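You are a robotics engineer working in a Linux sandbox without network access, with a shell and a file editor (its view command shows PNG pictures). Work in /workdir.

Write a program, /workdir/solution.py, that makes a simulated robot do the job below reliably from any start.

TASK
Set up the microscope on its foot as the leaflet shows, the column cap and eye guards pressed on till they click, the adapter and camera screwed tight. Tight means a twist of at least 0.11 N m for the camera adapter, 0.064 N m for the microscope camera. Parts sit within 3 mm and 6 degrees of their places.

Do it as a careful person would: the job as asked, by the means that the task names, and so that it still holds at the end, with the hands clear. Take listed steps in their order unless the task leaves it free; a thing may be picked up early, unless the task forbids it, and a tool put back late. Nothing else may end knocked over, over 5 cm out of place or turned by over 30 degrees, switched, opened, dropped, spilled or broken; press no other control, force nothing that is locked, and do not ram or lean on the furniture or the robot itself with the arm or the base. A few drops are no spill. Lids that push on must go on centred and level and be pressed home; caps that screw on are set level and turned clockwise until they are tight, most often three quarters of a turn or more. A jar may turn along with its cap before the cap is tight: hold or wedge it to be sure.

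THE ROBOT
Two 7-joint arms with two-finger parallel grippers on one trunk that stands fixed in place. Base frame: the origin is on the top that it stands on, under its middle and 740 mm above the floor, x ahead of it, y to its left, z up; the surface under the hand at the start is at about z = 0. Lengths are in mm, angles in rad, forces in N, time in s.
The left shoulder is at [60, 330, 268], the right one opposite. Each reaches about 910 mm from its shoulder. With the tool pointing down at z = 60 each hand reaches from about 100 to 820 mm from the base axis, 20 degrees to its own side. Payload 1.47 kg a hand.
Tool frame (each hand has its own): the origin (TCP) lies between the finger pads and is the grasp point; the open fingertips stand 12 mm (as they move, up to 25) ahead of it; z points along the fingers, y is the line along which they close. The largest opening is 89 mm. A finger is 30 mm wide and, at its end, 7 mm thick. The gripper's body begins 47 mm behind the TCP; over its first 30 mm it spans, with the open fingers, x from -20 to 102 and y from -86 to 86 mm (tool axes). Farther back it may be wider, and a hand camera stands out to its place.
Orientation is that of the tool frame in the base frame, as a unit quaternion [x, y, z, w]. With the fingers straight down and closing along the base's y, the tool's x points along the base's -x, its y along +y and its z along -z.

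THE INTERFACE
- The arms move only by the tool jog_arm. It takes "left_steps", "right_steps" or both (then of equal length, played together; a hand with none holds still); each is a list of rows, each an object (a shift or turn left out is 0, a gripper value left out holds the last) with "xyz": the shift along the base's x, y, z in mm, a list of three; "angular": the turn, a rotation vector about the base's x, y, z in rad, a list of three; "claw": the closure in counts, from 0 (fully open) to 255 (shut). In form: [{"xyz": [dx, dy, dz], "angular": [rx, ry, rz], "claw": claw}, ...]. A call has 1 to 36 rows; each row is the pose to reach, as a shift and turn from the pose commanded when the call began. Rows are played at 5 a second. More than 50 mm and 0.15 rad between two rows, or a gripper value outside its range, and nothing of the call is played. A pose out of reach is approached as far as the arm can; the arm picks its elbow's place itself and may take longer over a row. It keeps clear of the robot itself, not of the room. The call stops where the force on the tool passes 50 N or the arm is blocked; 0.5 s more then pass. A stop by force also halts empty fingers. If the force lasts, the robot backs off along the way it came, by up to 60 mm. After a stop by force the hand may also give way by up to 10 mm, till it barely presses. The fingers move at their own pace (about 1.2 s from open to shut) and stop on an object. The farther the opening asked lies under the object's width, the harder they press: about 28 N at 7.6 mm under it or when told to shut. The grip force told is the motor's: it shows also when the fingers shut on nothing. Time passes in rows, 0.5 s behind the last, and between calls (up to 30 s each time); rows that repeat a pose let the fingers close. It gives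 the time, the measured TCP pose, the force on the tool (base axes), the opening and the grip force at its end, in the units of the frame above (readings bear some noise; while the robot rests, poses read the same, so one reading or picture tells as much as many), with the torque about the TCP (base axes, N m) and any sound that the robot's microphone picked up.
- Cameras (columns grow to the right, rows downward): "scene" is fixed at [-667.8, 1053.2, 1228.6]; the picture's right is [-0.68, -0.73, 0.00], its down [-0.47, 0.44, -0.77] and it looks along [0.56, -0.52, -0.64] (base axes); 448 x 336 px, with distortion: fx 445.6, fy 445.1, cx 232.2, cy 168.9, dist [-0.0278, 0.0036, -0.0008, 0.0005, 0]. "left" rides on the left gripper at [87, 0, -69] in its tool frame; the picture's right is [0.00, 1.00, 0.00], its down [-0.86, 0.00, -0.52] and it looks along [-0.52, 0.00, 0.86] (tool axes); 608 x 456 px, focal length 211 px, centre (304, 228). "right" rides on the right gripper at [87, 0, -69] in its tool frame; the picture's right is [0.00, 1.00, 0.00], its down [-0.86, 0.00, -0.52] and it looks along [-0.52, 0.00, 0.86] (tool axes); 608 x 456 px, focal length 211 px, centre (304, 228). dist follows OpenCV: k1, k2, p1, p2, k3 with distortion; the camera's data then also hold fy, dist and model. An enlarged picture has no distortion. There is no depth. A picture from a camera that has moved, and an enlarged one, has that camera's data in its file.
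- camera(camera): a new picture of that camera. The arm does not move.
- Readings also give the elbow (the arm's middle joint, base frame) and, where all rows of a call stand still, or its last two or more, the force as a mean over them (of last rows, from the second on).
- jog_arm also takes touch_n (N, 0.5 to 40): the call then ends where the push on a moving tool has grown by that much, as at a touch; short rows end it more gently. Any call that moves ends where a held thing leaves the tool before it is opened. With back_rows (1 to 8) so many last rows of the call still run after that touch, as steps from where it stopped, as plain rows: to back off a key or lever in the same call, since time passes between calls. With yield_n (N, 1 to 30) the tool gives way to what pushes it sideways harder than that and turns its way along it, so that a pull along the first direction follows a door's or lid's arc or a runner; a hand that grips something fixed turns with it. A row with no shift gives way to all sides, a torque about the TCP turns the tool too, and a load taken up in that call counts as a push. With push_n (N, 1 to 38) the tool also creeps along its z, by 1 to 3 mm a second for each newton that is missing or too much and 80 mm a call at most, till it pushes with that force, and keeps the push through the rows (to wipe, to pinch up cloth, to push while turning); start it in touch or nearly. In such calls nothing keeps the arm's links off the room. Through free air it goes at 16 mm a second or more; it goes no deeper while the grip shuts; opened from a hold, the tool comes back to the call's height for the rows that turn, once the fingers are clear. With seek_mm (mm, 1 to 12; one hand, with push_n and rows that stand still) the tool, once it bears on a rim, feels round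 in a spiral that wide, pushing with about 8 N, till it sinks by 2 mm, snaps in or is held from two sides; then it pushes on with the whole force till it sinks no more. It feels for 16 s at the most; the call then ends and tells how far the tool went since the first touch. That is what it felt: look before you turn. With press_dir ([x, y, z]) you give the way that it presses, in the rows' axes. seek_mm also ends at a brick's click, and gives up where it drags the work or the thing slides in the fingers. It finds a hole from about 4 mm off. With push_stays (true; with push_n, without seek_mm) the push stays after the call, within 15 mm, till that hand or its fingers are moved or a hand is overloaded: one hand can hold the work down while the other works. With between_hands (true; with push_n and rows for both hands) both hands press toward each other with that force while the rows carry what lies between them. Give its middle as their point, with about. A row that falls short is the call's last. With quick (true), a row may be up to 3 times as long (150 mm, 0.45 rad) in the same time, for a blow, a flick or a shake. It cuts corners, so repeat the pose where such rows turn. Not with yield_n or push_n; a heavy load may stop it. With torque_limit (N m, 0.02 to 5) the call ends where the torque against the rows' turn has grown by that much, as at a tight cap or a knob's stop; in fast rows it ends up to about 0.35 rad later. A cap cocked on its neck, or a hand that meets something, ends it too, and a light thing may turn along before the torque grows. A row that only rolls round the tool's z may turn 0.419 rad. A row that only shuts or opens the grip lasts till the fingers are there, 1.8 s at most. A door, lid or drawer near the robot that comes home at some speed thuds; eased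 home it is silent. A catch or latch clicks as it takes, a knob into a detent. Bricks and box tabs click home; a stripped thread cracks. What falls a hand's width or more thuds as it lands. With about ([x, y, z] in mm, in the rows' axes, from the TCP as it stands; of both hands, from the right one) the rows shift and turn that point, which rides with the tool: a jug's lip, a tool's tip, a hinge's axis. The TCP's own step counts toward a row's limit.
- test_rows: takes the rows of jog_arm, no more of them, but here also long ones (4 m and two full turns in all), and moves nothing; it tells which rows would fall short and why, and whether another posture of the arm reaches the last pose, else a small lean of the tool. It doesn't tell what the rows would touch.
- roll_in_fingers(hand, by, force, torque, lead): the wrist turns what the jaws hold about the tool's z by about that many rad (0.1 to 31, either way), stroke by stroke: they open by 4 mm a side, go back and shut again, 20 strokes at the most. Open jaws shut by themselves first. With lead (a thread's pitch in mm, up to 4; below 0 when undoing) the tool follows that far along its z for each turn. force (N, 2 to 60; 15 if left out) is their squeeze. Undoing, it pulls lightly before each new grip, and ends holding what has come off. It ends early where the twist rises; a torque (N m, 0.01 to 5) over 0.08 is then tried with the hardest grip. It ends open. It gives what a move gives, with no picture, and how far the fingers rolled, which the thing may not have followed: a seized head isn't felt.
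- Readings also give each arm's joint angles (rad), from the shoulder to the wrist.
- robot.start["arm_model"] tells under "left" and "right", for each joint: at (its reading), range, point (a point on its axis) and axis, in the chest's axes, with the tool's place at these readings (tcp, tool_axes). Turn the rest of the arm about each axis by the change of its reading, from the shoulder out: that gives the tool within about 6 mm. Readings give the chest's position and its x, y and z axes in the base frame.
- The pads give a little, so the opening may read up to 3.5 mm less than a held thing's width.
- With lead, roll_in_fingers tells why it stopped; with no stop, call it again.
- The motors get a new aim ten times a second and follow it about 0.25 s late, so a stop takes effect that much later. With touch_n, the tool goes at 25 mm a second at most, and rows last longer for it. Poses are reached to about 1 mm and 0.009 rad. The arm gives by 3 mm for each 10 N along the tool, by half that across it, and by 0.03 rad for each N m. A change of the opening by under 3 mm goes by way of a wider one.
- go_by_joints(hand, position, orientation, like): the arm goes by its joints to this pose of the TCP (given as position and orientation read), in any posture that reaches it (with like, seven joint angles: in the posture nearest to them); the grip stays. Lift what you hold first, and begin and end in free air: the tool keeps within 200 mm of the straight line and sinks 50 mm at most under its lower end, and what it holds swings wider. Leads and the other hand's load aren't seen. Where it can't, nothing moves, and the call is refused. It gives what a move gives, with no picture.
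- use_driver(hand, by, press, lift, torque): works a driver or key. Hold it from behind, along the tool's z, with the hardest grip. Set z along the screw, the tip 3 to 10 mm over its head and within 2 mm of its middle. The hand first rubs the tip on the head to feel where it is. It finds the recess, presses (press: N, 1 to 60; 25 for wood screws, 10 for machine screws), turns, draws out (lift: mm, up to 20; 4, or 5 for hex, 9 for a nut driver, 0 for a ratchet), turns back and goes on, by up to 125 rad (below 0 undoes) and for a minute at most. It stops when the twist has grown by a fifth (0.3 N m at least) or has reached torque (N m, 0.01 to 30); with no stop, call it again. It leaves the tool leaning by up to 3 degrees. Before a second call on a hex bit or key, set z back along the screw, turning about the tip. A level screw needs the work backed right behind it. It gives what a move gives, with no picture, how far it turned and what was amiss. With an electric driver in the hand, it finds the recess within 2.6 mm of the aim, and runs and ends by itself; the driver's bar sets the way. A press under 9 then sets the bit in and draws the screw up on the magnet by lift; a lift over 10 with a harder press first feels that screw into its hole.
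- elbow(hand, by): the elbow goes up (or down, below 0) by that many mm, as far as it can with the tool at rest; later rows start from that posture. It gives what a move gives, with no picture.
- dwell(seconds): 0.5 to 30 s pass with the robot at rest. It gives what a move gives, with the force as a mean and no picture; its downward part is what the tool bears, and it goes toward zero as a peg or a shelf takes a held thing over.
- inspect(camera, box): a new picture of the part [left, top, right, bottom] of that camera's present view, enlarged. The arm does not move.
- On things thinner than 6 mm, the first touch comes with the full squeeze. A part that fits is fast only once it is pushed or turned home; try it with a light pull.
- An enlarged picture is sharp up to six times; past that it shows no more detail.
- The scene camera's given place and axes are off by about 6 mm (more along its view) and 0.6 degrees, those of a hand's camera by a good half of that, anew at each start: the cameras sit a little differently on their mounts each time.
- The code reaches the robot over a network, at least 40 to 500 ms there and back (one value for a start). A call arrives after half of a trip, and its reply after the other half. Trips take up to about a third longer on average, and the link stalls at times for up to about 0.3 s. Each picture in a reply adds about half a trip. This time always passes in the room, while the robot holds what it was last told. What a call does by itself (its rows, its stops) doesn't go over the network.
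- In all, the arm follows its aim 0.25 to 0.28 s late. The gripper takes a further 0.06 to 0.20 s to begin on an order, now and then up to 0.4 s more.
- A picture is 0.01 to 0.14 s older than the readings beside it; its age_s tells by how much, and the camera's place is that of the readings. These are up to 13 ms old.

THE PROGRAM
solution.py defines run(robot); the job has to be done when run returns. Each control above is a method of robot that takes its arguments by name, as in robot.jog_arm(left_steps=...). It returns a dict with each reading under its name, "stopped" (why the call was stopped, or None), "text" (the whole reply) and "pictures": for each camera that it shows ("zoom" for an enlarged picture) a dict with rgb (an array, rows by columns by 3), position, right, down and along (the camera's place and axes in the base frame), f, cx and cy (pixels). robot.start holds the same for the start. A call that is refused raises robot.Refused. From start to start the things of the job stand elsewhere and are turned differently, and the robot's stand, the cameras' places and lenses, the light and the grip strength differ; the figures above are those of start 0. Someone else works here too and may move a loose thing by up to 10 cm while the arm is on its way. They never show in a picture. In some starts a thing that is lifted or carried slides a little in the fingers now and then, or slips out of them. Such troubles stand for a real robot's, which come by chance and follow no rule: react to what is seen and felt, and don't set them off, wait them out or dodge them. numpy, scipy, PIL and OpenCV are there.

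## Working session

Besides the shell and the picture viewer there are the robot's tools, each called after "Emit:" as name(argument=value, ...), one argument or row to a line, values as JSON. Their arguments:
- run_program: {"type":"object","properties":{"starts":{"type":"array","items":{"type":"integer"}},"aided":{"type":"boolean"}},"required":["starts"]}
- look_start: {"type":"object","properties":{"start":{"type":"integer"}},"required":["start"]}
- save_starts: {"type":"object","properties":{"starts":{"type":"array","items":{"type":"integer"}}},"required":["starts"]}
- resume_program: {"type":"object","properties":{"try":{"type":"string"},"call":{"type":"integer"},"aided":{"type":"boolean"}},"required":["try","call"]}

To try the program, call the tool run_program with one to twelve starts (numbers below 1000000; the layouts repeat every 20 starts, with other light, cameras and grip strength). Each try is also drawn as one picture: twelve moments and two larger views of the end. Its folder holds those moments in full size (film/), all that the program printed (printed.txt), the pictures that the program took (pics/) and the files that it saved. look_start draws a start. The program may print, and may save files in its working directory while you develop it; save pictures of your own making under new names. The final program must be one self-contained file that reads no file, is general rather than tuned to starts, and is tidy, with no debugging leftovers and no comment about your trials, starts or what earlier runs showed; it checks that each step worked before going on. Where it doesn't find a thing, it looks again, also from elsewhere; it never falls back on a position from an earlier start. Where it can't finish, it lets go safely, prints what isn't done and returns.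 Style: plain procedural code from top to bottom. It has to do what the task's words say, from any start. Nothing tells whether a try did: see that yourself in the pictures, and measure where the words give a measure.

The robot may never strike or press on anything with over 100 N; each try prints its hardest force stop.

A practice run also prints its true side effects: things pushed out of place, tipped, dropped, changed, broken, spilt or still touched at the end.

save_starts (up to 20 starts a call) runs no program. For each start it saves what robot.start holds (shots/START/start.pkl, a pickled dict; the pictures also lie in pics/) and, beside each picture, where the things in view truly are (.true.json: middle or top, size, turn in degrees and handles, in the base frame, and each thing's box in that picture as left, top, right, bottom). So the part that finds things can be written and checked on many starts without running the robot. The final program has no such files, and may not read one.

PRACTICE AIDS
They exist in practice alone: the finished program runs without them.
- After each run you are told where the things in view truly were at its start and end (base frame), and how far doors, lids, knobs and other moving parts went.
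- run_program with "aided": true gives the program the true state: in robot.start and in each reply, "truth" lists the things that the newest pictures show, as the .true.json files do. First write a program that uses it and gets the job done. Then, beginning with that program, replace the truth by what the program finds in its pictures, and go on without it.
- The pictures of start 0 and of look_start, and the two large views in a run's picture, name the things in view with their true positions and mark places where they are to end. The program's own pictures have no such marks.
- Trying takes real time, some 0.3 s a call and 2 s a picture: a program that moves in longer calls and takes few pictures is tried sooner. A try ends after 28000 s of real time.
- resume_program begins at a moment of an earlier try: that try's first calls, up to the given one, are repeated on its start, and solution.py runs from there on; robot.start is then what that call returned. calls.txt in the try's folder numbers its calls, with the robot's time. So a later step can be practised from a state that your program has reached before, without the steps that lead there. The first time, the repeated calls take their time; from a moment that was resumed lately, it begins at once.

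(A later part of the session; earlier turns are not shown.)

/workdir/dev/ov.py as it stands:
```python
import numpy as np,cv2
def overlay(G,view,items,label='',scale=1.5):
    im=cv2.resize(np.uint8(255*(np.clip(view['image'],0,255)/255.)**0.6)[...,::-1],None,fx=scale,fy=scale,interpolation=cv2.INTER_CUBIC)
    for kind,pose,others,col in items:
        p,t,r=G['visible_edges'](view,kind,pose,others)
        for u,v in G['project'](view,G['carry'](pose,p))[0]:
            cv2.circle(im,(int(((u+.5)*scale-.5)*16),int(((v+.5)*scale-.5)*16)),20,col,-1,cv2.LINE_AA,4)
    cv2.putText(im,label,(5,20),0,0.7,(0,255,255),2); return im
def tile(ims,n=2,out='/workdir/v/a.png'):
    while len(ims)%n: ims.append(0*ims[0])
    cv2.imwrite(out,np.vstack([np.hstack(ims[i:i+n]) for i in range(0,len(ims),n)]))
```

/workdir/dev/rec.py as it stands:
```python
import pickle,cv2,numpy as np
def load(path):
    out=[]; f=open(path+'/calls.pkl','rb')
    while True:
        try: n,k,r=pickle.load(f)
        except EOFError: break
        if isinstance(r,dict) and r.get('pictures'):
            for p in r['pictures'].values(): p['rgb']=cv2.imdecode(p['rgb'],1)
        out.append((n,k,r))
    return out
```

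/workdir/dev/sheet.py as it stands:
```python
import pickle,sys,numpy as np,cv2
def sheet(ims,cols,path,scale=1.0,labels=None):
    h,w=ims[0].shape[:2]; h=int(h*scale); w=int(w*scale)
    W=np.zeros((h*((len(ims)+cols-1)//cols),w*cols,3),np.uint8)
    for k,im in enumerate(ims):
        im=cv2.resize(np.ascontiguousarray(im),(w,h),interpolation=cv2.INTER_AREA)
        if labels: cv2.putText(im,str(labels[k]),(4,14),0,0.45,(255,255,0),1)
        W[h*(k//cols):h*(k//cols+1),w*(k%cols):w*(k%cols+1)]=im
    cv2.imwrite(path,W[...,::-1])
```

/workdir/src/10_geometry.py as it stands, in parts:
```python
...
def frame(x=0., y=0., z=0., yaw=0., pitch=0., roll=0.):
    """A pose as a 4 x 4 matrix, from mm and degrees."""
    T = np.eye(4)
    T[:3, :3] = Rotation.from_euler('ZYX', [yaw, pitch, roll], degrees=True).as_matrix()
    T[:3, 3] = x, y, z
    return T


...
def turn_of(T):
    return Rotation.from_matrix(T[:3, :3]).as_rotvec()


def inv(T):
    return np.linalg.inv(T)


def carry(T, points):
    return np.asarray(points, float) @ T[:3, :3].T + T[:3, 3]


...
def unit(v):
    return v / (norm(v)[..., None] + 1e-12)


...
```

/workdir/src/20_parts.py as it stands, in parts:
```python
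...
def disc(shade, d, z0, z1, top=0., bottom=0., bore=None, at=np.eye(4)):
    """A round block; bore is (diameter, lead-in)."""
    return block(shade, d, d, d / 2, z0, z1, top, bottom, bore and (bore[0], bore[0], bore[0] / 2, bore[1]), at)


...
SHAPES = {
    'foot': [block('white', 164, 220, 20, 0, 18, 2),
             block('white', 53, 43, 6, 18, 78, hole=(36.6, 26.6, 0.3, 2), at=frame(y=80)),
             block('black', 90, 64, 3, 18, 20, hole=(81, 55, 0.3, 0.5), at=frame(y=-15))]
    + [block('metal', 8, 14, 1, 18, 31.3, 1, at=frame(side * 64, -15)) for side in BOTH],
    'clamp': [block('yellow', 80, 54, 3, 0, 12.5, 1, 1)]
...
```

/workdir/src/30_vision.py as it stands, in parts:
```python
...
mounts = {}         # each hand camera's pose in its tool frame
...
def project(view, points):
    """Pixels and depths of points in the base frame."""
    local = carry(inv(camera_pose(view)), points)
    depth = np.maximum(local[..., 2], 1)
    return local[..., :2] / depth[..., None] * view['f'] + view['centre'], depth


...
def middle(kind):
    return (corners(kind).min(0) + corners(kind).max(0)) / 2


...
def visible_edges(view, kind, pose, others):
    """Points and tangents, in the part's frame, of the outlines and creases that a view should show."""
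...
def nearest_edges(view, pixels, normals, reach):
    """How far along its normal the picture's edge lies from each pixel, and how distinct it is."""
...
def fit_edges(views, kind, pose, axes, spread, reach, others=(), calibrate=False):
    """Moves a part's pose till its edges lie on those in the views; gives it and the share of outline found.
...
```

View /workdir/v/a.png

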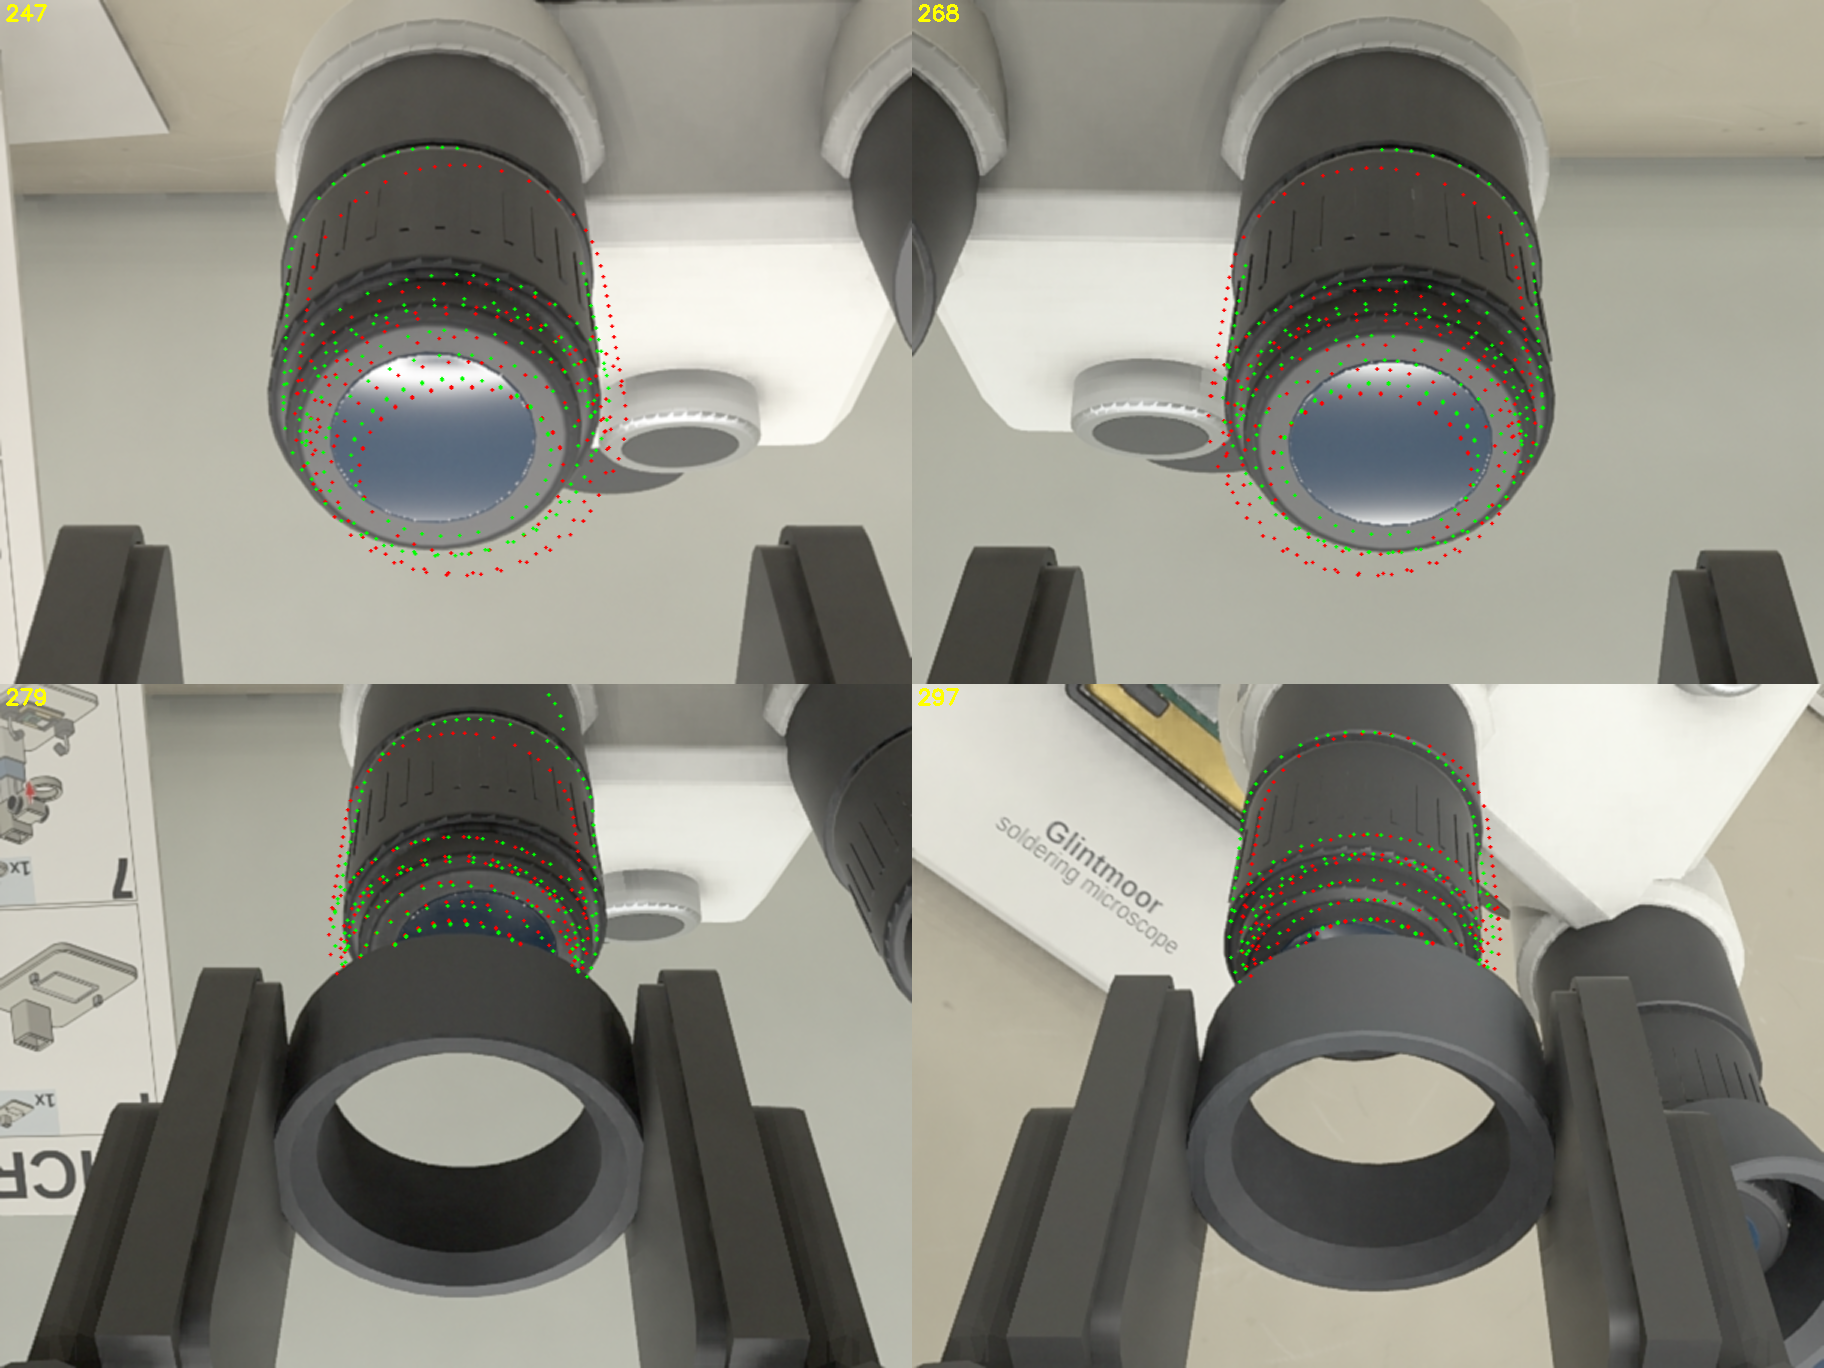

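```bash
cd /workdir && cat > dev/e1.py <<'EOF'
from data import *
from ov import *
out,states=pickle.load(open('dev/rp_015_start18.pkl','rb')); ims=[]
head0=[t for t in states[247]['things'] if t['kind']=='head'][0]['pose']
def eul(T): return np.round(T[:3,3],1),np.round(Rotation.from_matrix(T[:3,:3]).as_euler('ZYX',degrees=True),1)
for what,n,view,thing,others,m in out:
    if what=='fitted' and n in (240,247,261,268,279,297,316):
        mounts.update(m)
        oth=[o for o in others if o[0]!='head']+([(thing['kind'],thing['pose'])] if thing['kind']!='head' else [])
        hp,s=fit_edges([view],'head',head0,head0@frame(*middle('head')),[2,2,1,0.7,0.7,1.5],4,oth)
        print(n,'head',s,*eul(inv(head0)@hp))
        if thing['kind']=='head': continue
        p0=hp@inv(head0)@thing['pose']; oth2=[o for o in others if o[0]!='head']+[('head',hp)]
        pose,s=fit_edges([view],thing['kind'],p0,p0@frame(*middle(thing['kind'])),[.6,.6,.3,.5,.5,.1],1.2,oth2)
        print(n,thing['kind'],s,*eul(inv(p0)@pose), np.round(carry(pose,[0,0,49]),1))
        ims.append(overlay(globals(),view,[('head',hp,oth,(255,0,0)),(thing['kind'],pose,oth2,(0,255,0))],str(n)))
tile(ims)
EOF
python dev/e1.py
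```

```text
240 head 0.9629629629629629 [-0.3 -1.6  0.4] [0.2 0.1 0.8]
247 head 0.9428571428571428 [ 0.6 -1.7  0.2] [1.9 0.1 0.7]
247 eyepiece 0.7633587786259542 [-0.4 -1.  -0.3] [-0.   0.3 -0.6] [299.  -23.8 269. ]
261 head 0.9777777777777777 [ 0.5 -2.5  0.4] [1.8 0.  0.8]
268 head 0.9719101123595506 [-0.3 -2.1  0.4] [-1.4 -0.1  0.7]
268 eyepiece 0.916030534351145 [ 0.1 -0.5 -0.3] [0.  0.  0.6] [299.2  42.5 268.8]
279 head 0.9432624113475178 [-0.7 -2.3  0.5] [-0.9 -0.1  0.3]
279 eyepiece 0.9052631578947369 [-0.6 -1.4  0.1] [-0.   0.6 -1. ] [297.3 -19.3 270.1]
297 head 0.9703703703703703 [-1.  -0.8  0.7] [0.1 0.2 1.1]
297 eyepiece 0.8 [-0.7  0.3  0.1] [0.  0.9 0.5] [299.4  41.3 269.8]
316 head 0.9384615384615385 [-0.8 -1.9  0.3] [-2.9  0.1  1.2]
```

View /workdir/v/a.png

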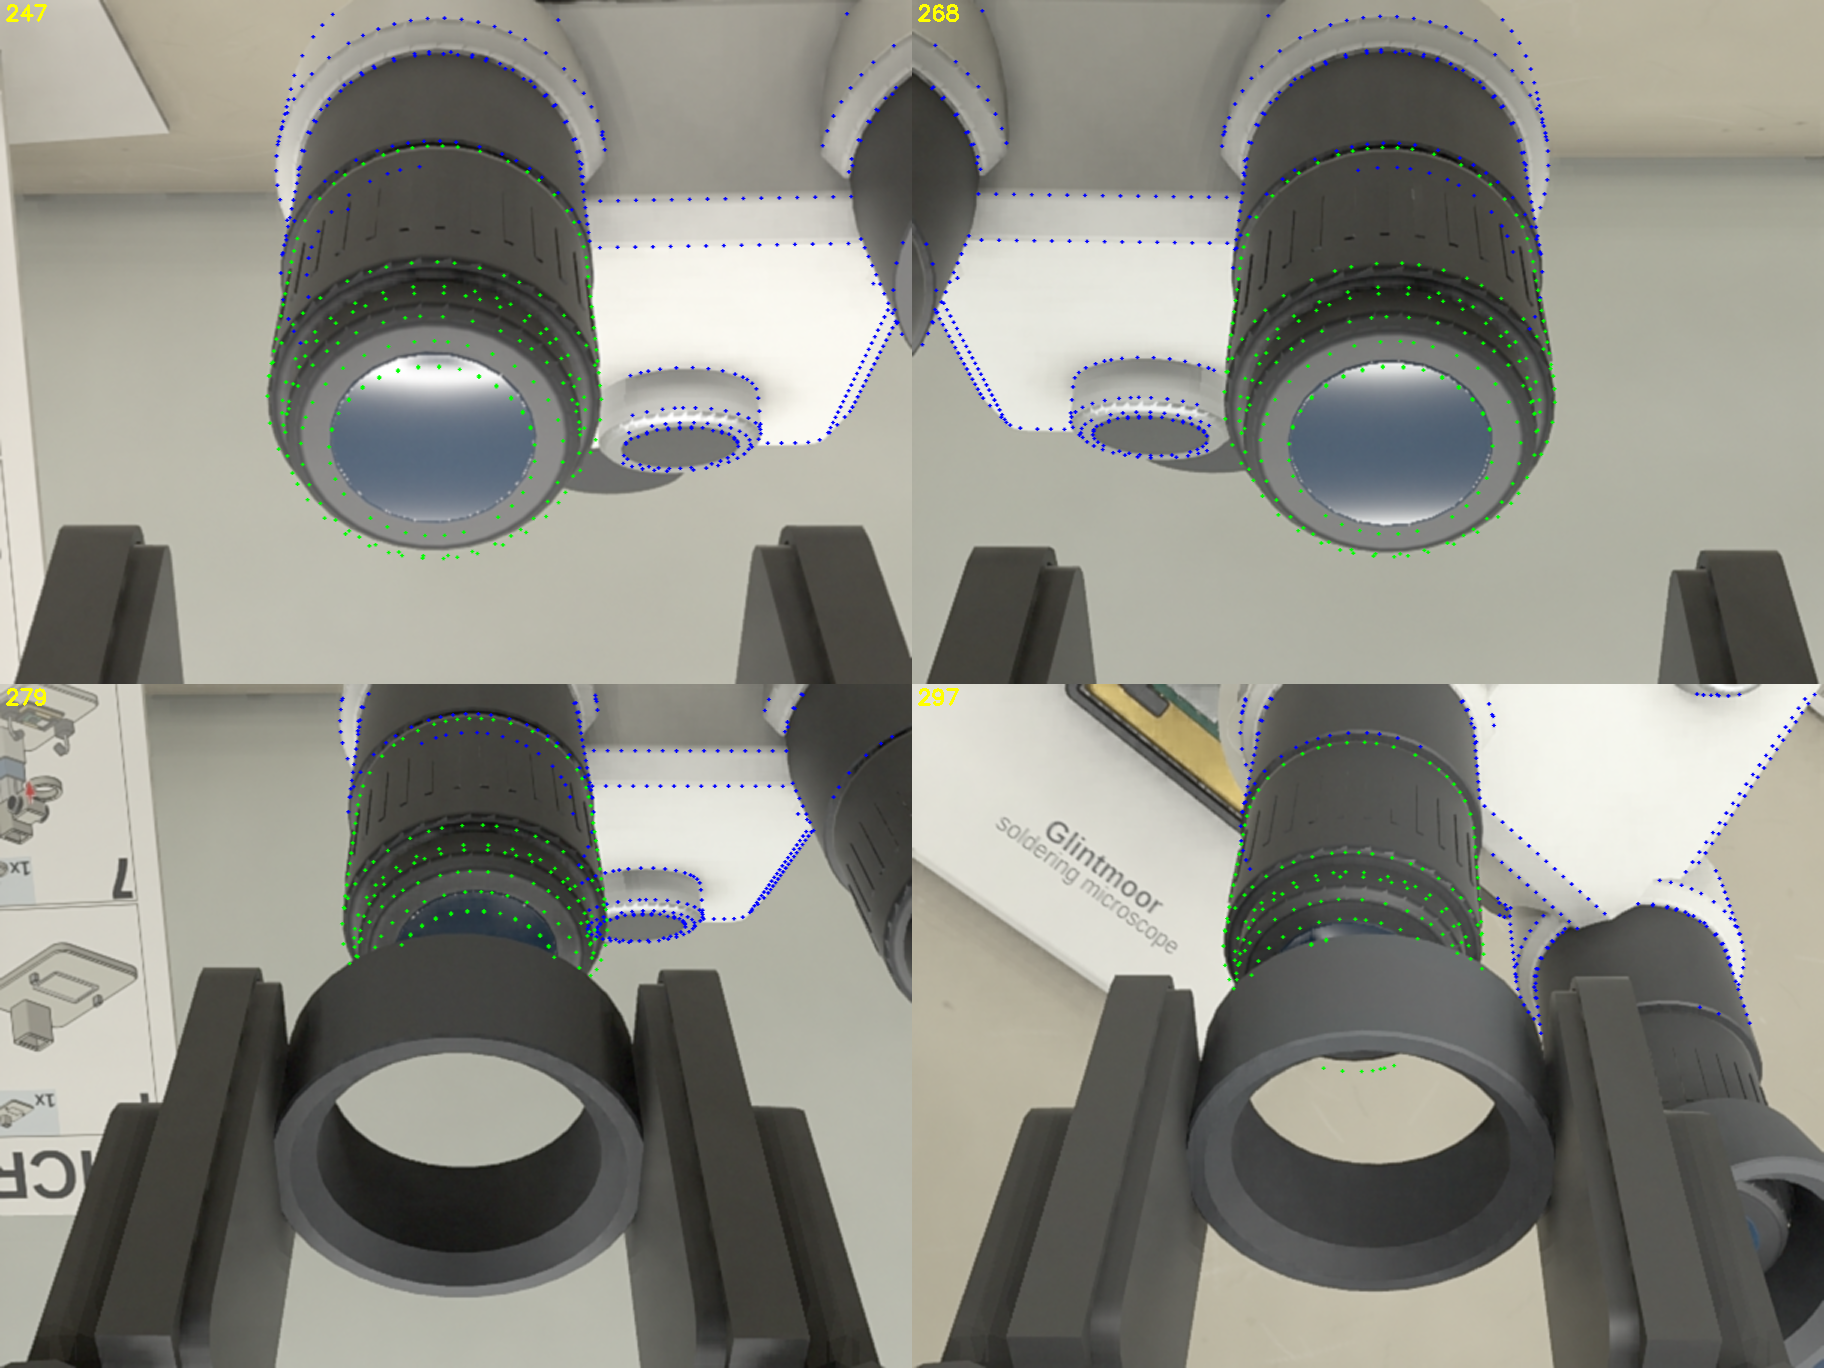

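```bash
cd /workdir && python - <<'EOF'
import json,glob
t=json.load(open(glob.glob('shots/0/pics/*scene.true.json')[0]))
t=t if isinstance(t,list) else t.get('things',t)
for x in t: print({k:v for k,v in x.items() if k in('name','size','centre','middle','top')})
EOF
cat > dev/e2.py <<'EOF'
from data import *
from ov import *
out,states=pickle.load(open('dev/rp_015_start18.pkl','rb')); ims=[]
for what,n,view,thing,others,m in out:
    if what=='held' and thing['kind'] in('eyepiece','adapter','camera','cap') and n in (240,261,316,187):
        mounts.update(m)
        pose,s=fit_edges([view],thing['kind'],view['tool']@thing['held'],view['tool']@frame(z=12),[4,.3,4,.2,5,.3],4)
        ims.append(overlay(globals(),view,[(thing['kind'],pose,[],(0,255,0))],str(n)))
tile(ims)
EOF
python dev/e2.py
```

```text
{'name': 'microscope foot', 'centre': [370.0, 150.0, 39.0], 'size': [164.0, 220.0, 78.0]}
{'name': 'board clamp', 'centre': [391.0, 311.0, 8.0], 'size': [80.0, 54.0, 15.0]}
{'name': 'practice board', 'centre': [272.0, 405.0, 14.0], 'size': [52.0, 30.0, 3.0]}
{'name': 'spot lamp', 'centre': [237.0, 310.0, 34.0], 'size': [40.0, 32.0, 69.0]}
{'name': 'spot lamp', 'centre': [472.0, 434.0, 34.0], 'size': [40.0, 32.0, 69.0]}
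{'name': 'microscope column', 'centre': [628.0, 376.0, 97.0], 'size': [36.0, 26.0, 194.0]}
{'name': 'spacer sleeve', 'centre': [379.0, 538.0, 18.0], 'size': [47.0, 37.0, 36.0]}
{'name': 'focus bracket', 'centre': [575.0, 251.0, 32.0], 'size': [76.0, 148.0, 64.0]}
{'name': 'zoom body', 'centre': [153.0, 190.0, 48.0], 'size': [74.0, 56.0, 96.0]}
{'name': 'prism head', 'centre': [443.0, -68.0, 35.0], 'size': [100.0, 98.0, 70.0]}
{'name': 'microscope eyepiece', 'centre': [225.0, 5.0, 25.0], 'size': [30.0, 30.0, 49.0]}
{'name': 'microscope eyepiece', 'centre': [452.0, -213.0, 25.0], 'size': [30.0, 30.0, 49.0]}
{'name': 'column cap', 'centre': [509.0, 363.0, 7.0], 'size': [30.0, 30.0, 14.0]}
{'name': 'eye guard', 'centre': [175.0, 74.0, 7.0], 'size': [35.0, 35.0, 14.0]}
{'name': 'eye guard', 'centre': [134.0, -257.0, 7.0], 'size': [35.0, 35.0, 14.0]}
{'name': 'camera adapter', 'centre': [341.0, -53.0, 18.0], 'size': [32.0, 32.0, 35.0]}
```

View /workdir/v/a.png

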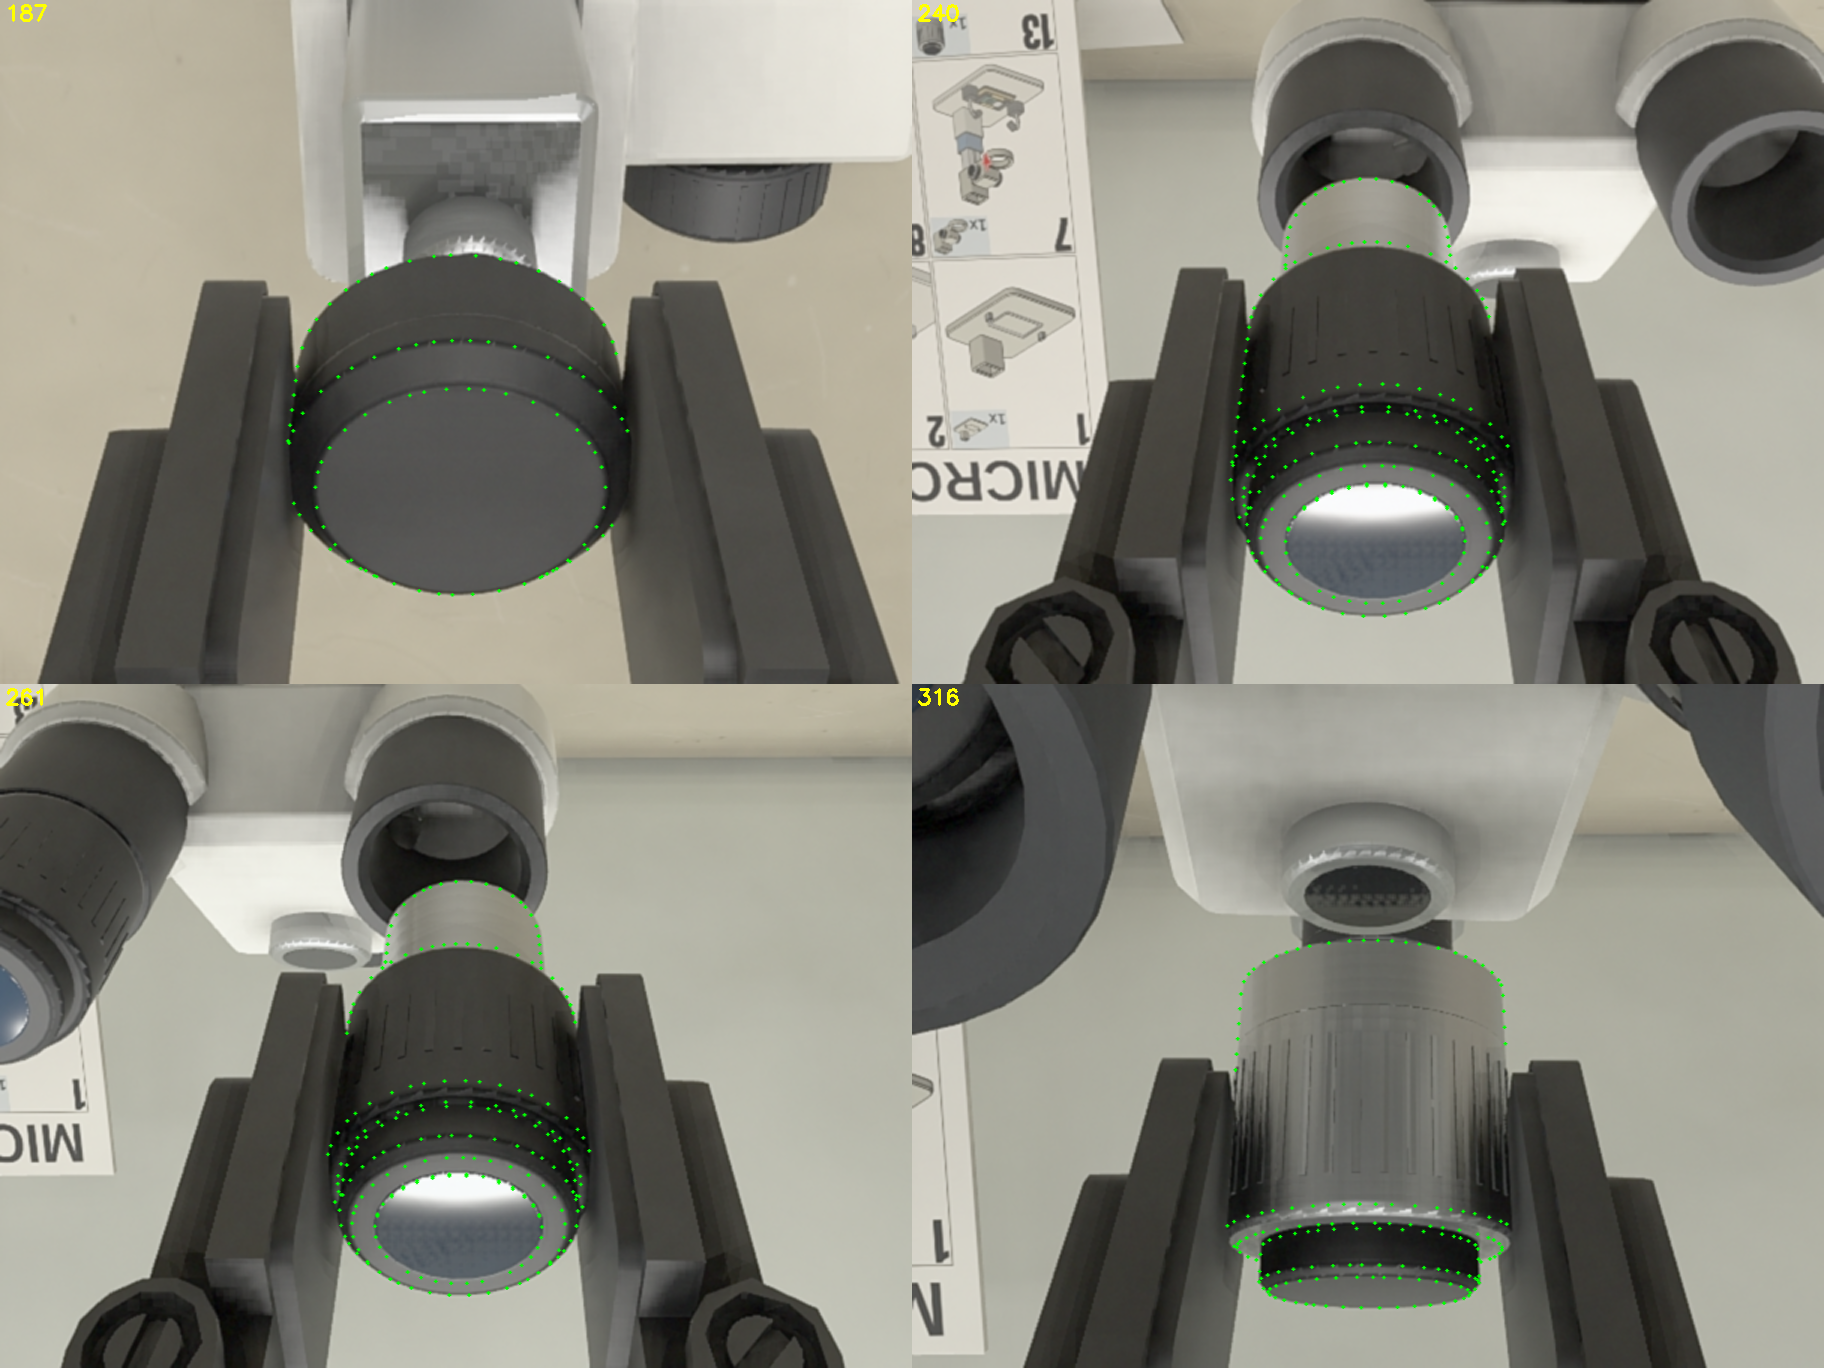

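```bash
cd /workdir && cat > dev/e3.py <<'EOF'
from data import *
from ov import *
out,states=pickle.load(open('dev/rp_015_start18.pkl','rb'))
head0=[t for t in states[247]['things'] if t['kind']=='head'][0]['pose']
def fine(view,kind,pose,others):
    points,tangents,rims=visible_edges(view,kind,pose,others); points=carry(pose,points)
    pixels,depth=project(view,points)
    normals=unit(project(view,points+0.1*tangents@pose[:3,:3].T)[0]-pixels)[:,::-1]*[-1,1]
    sc=view['f']/np.median(depth); o,w=nearest_edges(view,pixels,normals,0.5*sc)
    return np.mean(np.sqrt(w)*np.exp(-(o/sc/0.15)**2))
cases=[]
for what,n,view,thing,others,m in out:
    mounts.update(m)
    if thing['kind']!='eyepiece': continue
    if what=='held': cases.append((n,view,view['tool']@thing['held'],[],m,None))
    elif n in(247,268,279,297):
        oth=[o for o in others if o[0]!='head']+[(thing['kind'],thing['pose']@frame(z=-1.5))]
        hp,s=fit_edges([view],'head',head0,head0@frame(*middle('head')),[2,2,1,0.7,0.7,1.5],4,oth)
        cases.append((n,view,hp@inv(head0)@thing['pose']@frame(z=18.3),[o for o in others if o[0]!='head']+[('head',hp)],m,hp))
P=dict(d=22.5,L=20,b0=0.3,cb=0.8,z1=44,ct=1.2,d2=25.8,z2=49,c2=1.5,dl=17.8)
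def score(P,show=False):
    SHAPES['eyepiece']=[disc('metal',P['d'],0,P['L'],0,P['b0']),disc('black',30,P['L'],P['z1'],P['ct'],P['cb']),disc('black',P['d2'],P['z1'],P['z2'],P['c2']),disc('lens',P['dl'],P['z2'],P['z2']+.2)]
    tot=0; ims=[]
    for n,view,p0,others,m,hp in cases:
        if hp is None: pose,s=fit_edges([view],'eyepiece',p0,view['tool']@frame(z=12),[2,.5,2,.3,2,.3],1.5)
        else:
            p0=p0@frame(z=-P['L']); pose,s=fit_edges([view],'eyepiece',p0,p0@frame(z=30),[.6,.6,.3,.5,.5,.1],1.2,others)
        f=fine(view,'eyepiece',pose,others); tot+=f
        if show:
            print(n,round(s,2),round(f,2),np.round((inv(p0)@pose@frame(z=44))[:3,3]-[0,0,44],2),np.round(np.degrees(turn_of(inv(p0)@pose)),1),np.round(carry(pose,[0,0,24.5]),1))
            ims.append(overlay(globals(),view,[('eyepiece',pose,others,(0,255,0))],str(n),1))
    if show: tile(ims,3)
    return tot
best=score(P)
for step in (0.5,0.25):
    for k in P:
        for sg in (1,-1):
            while True:
                Q=dict(P); Q[k]+=sg*step
                if Q[k]<0.05: break
                s=score(Q)
                if s>best+0.005: best,P=s,Q
                else: break
    print(best,P)
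score(P,True)
EOF
time python dev/e3.py
```

```text
3.7551518876207552 {'d': 22.5, 'L': 20, 'b0': 0.8, 'cb': 0.8, 'z1': 44, 'ct': 0.7, 'd2': 25.8, 'z2': 49, 'c2': 1.5, 'dl': 17.3}
3.789858342512982 {'d': 22.75, 'L': 20, 'b0': 0.8, 'cb': 0.8, 'z1': 44, 'ct': 0.7, 'd2': 25.8, 'z2': 49, 'c2': 1.5, 'dl': 17.3}
240 0.96 0.63 [-0.32 -1.87  1.24] [ 0.2 -0.3 -0. ] [293.4 -20.7 274. ]
247 0.98 0.64 [-0.26 -1.04  0.51] [ 0.2  0.1 -0. ] [313.4 -23.4 248.1]
261 0.96 0.66 [-0.14 -1.32 -0.15] [ 0.4 -0.  -0. ] [299.4  42.  275.8]
268 0.96 0.62 [ 0.16 -0.95  0.55] [0.2 0.2 0. ] [314.1  41.9 248.4]
279 0.96 0.61 [-0.25 -1.4  -0.13] [ 0.2  0.2 -0. ] [311.9 -19.6 248.1]
297 0.95 0.63 [-0.39  0.08  0.09] [ 0.  0. -0.] [315.1  41.6 248.7]
real	0m40.063s
user	0m40.021s
sys	0m0.207s
```

View /workdir/v/a.png

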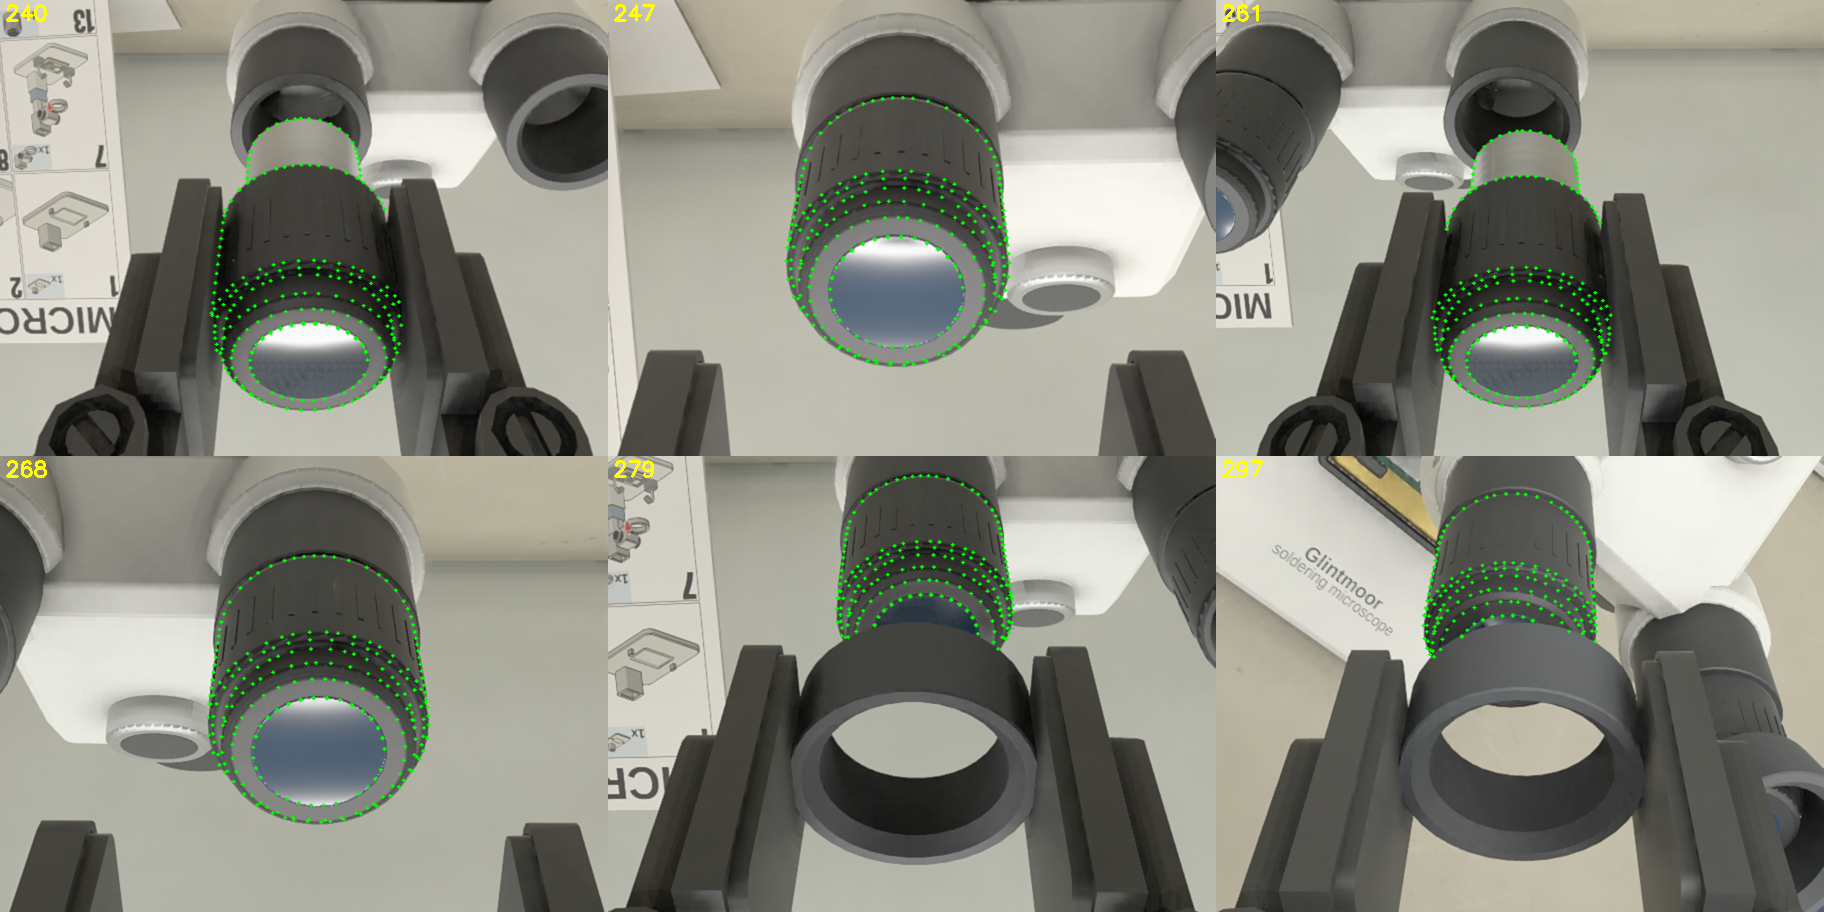

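```bash
cd /workdir && python - <<'EOF'
import sys; sys.path.insert(0,'dev')
from rec import load
C=load('runs/015_start18')
r=C[192][2]; print({k:v for k,v in r.items() if not k.startswith(('left_','right_','chest','truth','text'))})
r=C[125][2]; print({k:v for k,v in r.items() if not k.startswith(('left_','right_','chest','truth','text'))})
r=C[323][2]; print(r["right joints allow a turn about the tool's z of"], r['right_joint angles'])
r=C[330][2]; print(r["right joints allow a turn about the tool's z of"], r['right_joint angles'])
print([i for i,c in enumerate(C) if c[0]=='jog_arm' and not any('joints allow' in k for k in c[2])][:20])
C=load('runs/015_start13')
for i,c in enumerate(C):
    if isinstance(c[2],dict) and c[2].get('stopped') and 'left the tool' in c[2]['stopped']: print(i,c[2]['text'])
EOF
sed -i "s/^    'eyepiece': .*/    'eyepiece': [disc('metal', 22.7, 0, 20, 0, 0.8), disc('black', 30, 20, 44, 0.8, 0.8),/; s/^                 disc('black', 25.7, 43.9, 49.3, 1.5).*/                 disc('black', 25.8, 44, 49, 1.5), disc('lens', 17.3, 49, 49.2)],/" src/20_parts.py; grep -A1 "'eyepiece': \[" src/20_parts.py
(python dev/s6.py 0 10 & python dev/s6.py 10 20; wait) | sort -n
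```

```text
{'stopped': None, 'time': 437.0, "left joints allow a turn about the tool's z of": [2.094, -4.014], 'heard': 'snap', 'pictures': {}}
{'stopped': 'stopped in row 4 (left hand): it sank and bears again, or is held from two sides; the commanded pose is now the measured one', 'time': 301.1, "left joints allow a turn about the tool's z of": [3.142, -4.363], 'the left tool went since the first touch': [-1.5, 2.0, -12.3], 'stopped in row 4 (left hand)': 'it sank and bears again, or is held from two sides; the commanded pose is now the measured one', 'pictures': {}}
[5.411, -1.571] [0.483, -0.3, 0.471, 2.295, -0.403, 0.85, -1.541]
[2.618, -4.363] [-0.002, -0.478, 0.895, 2.321, -0.054, 0.784, 1.0]
[]
56 time: 184.9
left_position: [346.4, 101.4, 60.7]
left_orientation: [0.725, -0.688, 0.0, 0.001]
left_ft_force: [-0.8, 0.3, -0.4]
left_wrist_torque: [0.01, -0.02, 0.01]
left_finger_gap: 16.4
left_grasp_force: 1.1
left_joint angles: [-0.517, -0.038, 1.199, 2.616, 0.073, 0.541, -0.901]
left_elbow: [91.5, 292.3, 562.0]
right_position: [240.3, -621.0, 341.5]
right_orientation: [-0.706, 0.708, 0.001, -0.002]
right_ft_force: [0.1, -0.1, 0.0]
right_wrist_torque: [0.0, 0.04, 0.01]
right_finger_gap: 88.5
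right_grasp_force: 0.0
right_joint angles: [-0.695, -0.476, -0.243, 2.152, -0.115, 1.457, 0.675]
right_elbow: [-15.0, -280.1, 551.8]
left joints allow a turn about the tool's z of: [2.094, -4.712]
chest position: [-0.0, 0.1, 268.2]
chest axes: [[1.0, 0.0, 0.0], [0.0, 1.0, 0.0], [0.0, 0.0, 1.0]]
stopped in row 13 (left hand): the held thing left the tool; the commanded pose is now the measured one
    'eyepiece': [disc('metal', 22.7, 0, 20, 0, 0.8), disc('black', 30, 20, 44, 0.8, 0.8),
                 disc('black', 25.8, 44, 49, 1.5), disc('lens', 17.3, 49, 49.2)],
0 [370. 150.] -90 cla0.8l0 boa3.5l0 lam0.6l0 lam3.0l15 col0.3l0 sle0.8l0 bra0.5l0 cap0.2l0 zoo2.0l15 hea0.2r0 eye0.2l0 eye0.4l0 gua0.6l0 guaXXX ada0.1l0 cam? 18s
1 [367.  47.] -97 cla2.1l15 boa3.6l0 lam0.4l0 lam4.7l30 col0.1l0 sle0.8l0 bra0.4l0 cap0.2l0 zoo0.1r0 hea0.1l0 eye0.1l0 eye0.2l0 gua0.1l0 gua0.3r0 ada0.9r0 cam? 10s
2 [ 177. -130.] 15 cla0.4l0 boa? lam0.4l0 lam0.5l0 col0.1l0 sle2.2l15 bra0.1l0 cap0.1r0 zoo0.1l0 hea0.3r0 eye0.3r0 eye3.3r30 gua0.2r0 gua2.0r15 ada0.5r0 cam0.1l0 8s
3 [297. 194.] -88 claXXX boa3.8l0 lam1.0l0 lam0.7l0 col0.1l0 sle0.8r0 bra0.5l0 cap0.5l0 zoo0.1r0 hea0.1l0 eye0.2l0 eye0.6l0 gua0.2l0 gua0.6l0 ada1.7l15 cam? 8s
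4 [ 367. -138.] -93 cla0.5r0 boa2.9r0 lam0.4l0 lam2.1l15 col0.1l0 sle0.8l0 bra0.1r0 cap0.2l0 zoo0.1l0 hea0.3r0 eye0.3r0 eye2.1r15 gua0.3r0 gua2.1r15 ada3.1r15 cam? 14s
5 [ 402. -344.] -92 cla2.5r15 boa3.1r0 lam0.4l0 lam0.6r0 col0.1r0 sle1.1r0 bra0.3r0 cap0.1r0 zoo0.1r0 hea0.2r0 eye0.5r0 eye0.9r0 gua0.7r0 gua3.6r15 ada0.6r0 cam? 9s
6 [349. -97.] -89 cla0.5r0 boa3.4l0 lam0.4r0 lam0.5l0 col1.5l0 sle0.8l0 bra0.4r0 cap3.1l15 zoo0.2r0 hea0.2l0 eye0.1l0 eye1.6l15 gua0.8r0 gua1.5l0 ada0.2l0 cam? 12s
7 [373. -38.] -90 cla0.5r0 boa2.8r0 lam0.4l0 lam0.8l0 col0.1l0 sle0.8l0 bra0.1l0 cap0.9l0 zoo0.1l0 hea0.2r0 eye0.1l0 eye? gua0.3r0 gua4.2r15 ada0.5r0 cam0.3r0 8s
8 [ 380. -237.] -79 cla1.6l0 boa2.9l0 lam0.3l0 lam1.9l15 col0.1r0 sle0.8r0 bra0.2r0 cap0.1r0 zoo0.3r0 heaXXX eye0.6r0 eye0.8r0 gua0.6r0 gua1.9l15 ada3.4r30 cam? 19s
9 [392.  20.] -89 claXXX boa3.5l0 lam0.3r0 lam0.4r0 col0.1l0 sle0.8l0 bra0.1r0 cap0.2l0 zoo1.9l15 hea0.1l0 eye0.2r0 eye0.5r0 gua0.3l0 gua3.1r15 ada0.1l0 cam? 9s
10 [293.  67.] -88 cla0.6l0 boa3.6l0 lam0.6l0 lam0.5l0 col0.1l0 sle0.8l0 bra1.4r0 cap0.5l0 zoo0.1l0 hea0.2r0 eye0.1l0 eye1.6r15 gua0.1l0 gua? ada? cam0.4r0 6s
11 [ 263. -260.] 94 cla0.4l0 boa3.6r0 lam0.3l0 lam0.4l0 col0.5r0 sle1.3r0 bra1.5r0 cap0.4r0 zoo2.0r15 hea0.3r0 eye0.1r0 eye0.2r0 gua0.2r0 gua0.2r0 ada0.2r0 cam? 7s
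12 [388. -45.] 17 cla0.6r0 boaXXX lam0.4r0 lam0.5l0 col0.1l0 sle1.0l0 bra0.7l0 cap1.0l0 zoo0.1l0 hea0.3r0 eye0.2r0 eye0.7r0 gua0.4r0 gua0.9r0 ada2.1r15 cam? 6s
13 [359. 103.] -87 cla1.0l0 boa? lam0.6l0 lam? col1.1l0 sle2.0l15 bra0.2r0 cap0.1l0 zoo0.4l0 hea0.1l0 eye0.1l0 eye0.2l0 gua0.2r0 gua1.6l15 ada0.2r0 cam0.3r0 8s
14 [ 375. -137.] -92 cla0.4l0 boa2.9r0 lam0.4r0 lam0.5l0 col0.1r0 sle2.2l15 bra0.1r0 cap0.1r0 zoo0.2r0 hea0.2r0 eye0.4r0 eye1.9r15 gua0.3r0 gua0.3l0 ada0.1l0 cam? 11s
15 [ 370. -250.] -90 cla0.6r0 boa2.9l0 lam0.4l0 lam0.6r0 col0.5r0 sle0.8r0 bra0.3r0 cap0.1r0 zoo3.5r30 hea0.2r0 eye0.5r0 eye0.5r0 gua0.4r0 gua1.3r0 ada0.7r0 cam? 13s
16 [ 290. -292.] 97 cla1.0l0 boa3.5r0 lam0.7r0 lam0.6l0 col0.4r0 sle1.2r0 bra0.7r0 cap0.3r0 zoo0.5r0 hea0.3r0 eye0.1r0 eye2.5r15 gua2.2r15 gua2.2r15 ada0.2r0 cam? 9s
17 [367.  87.] -89 cla0.4r0 boa3.6l0 lam0.5l0 lam0.6l0 col0.1l0 sle0.8r0 bra0.1l0 cap? zoo0.1l0 hea0.1l0 eye0.1l0 eye0.5l0 gua0.1l0 gua2.3r15 ada0.7r0 cam0.2r0 12s
18 [375.   9.] -91 cla0.4r0 boa2.8r0 lam0.5l0 lam0.4l0 col0.1l0 sle2.3l15 bra0.1l0 cap0.2l0 zoo0.4l0 hea0.1l0 eye0.1l0 eye0.2r0 gua0.4r0 gua0.9r0 ada3.3r30 cam? 10s
19 [425.   6.] -170 cla0.5l0 boa3.5l0 lam0.3r0 lam0.5l0 col0.4l0 sle0.8l0 bra5.4l0 cap0.4l0 zoo? hea0.2r0 eye0.1l0 eye0.2l0 gua0.1l0 gua0.2l0 ada0.1l0 cam0.2r0 7s
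```

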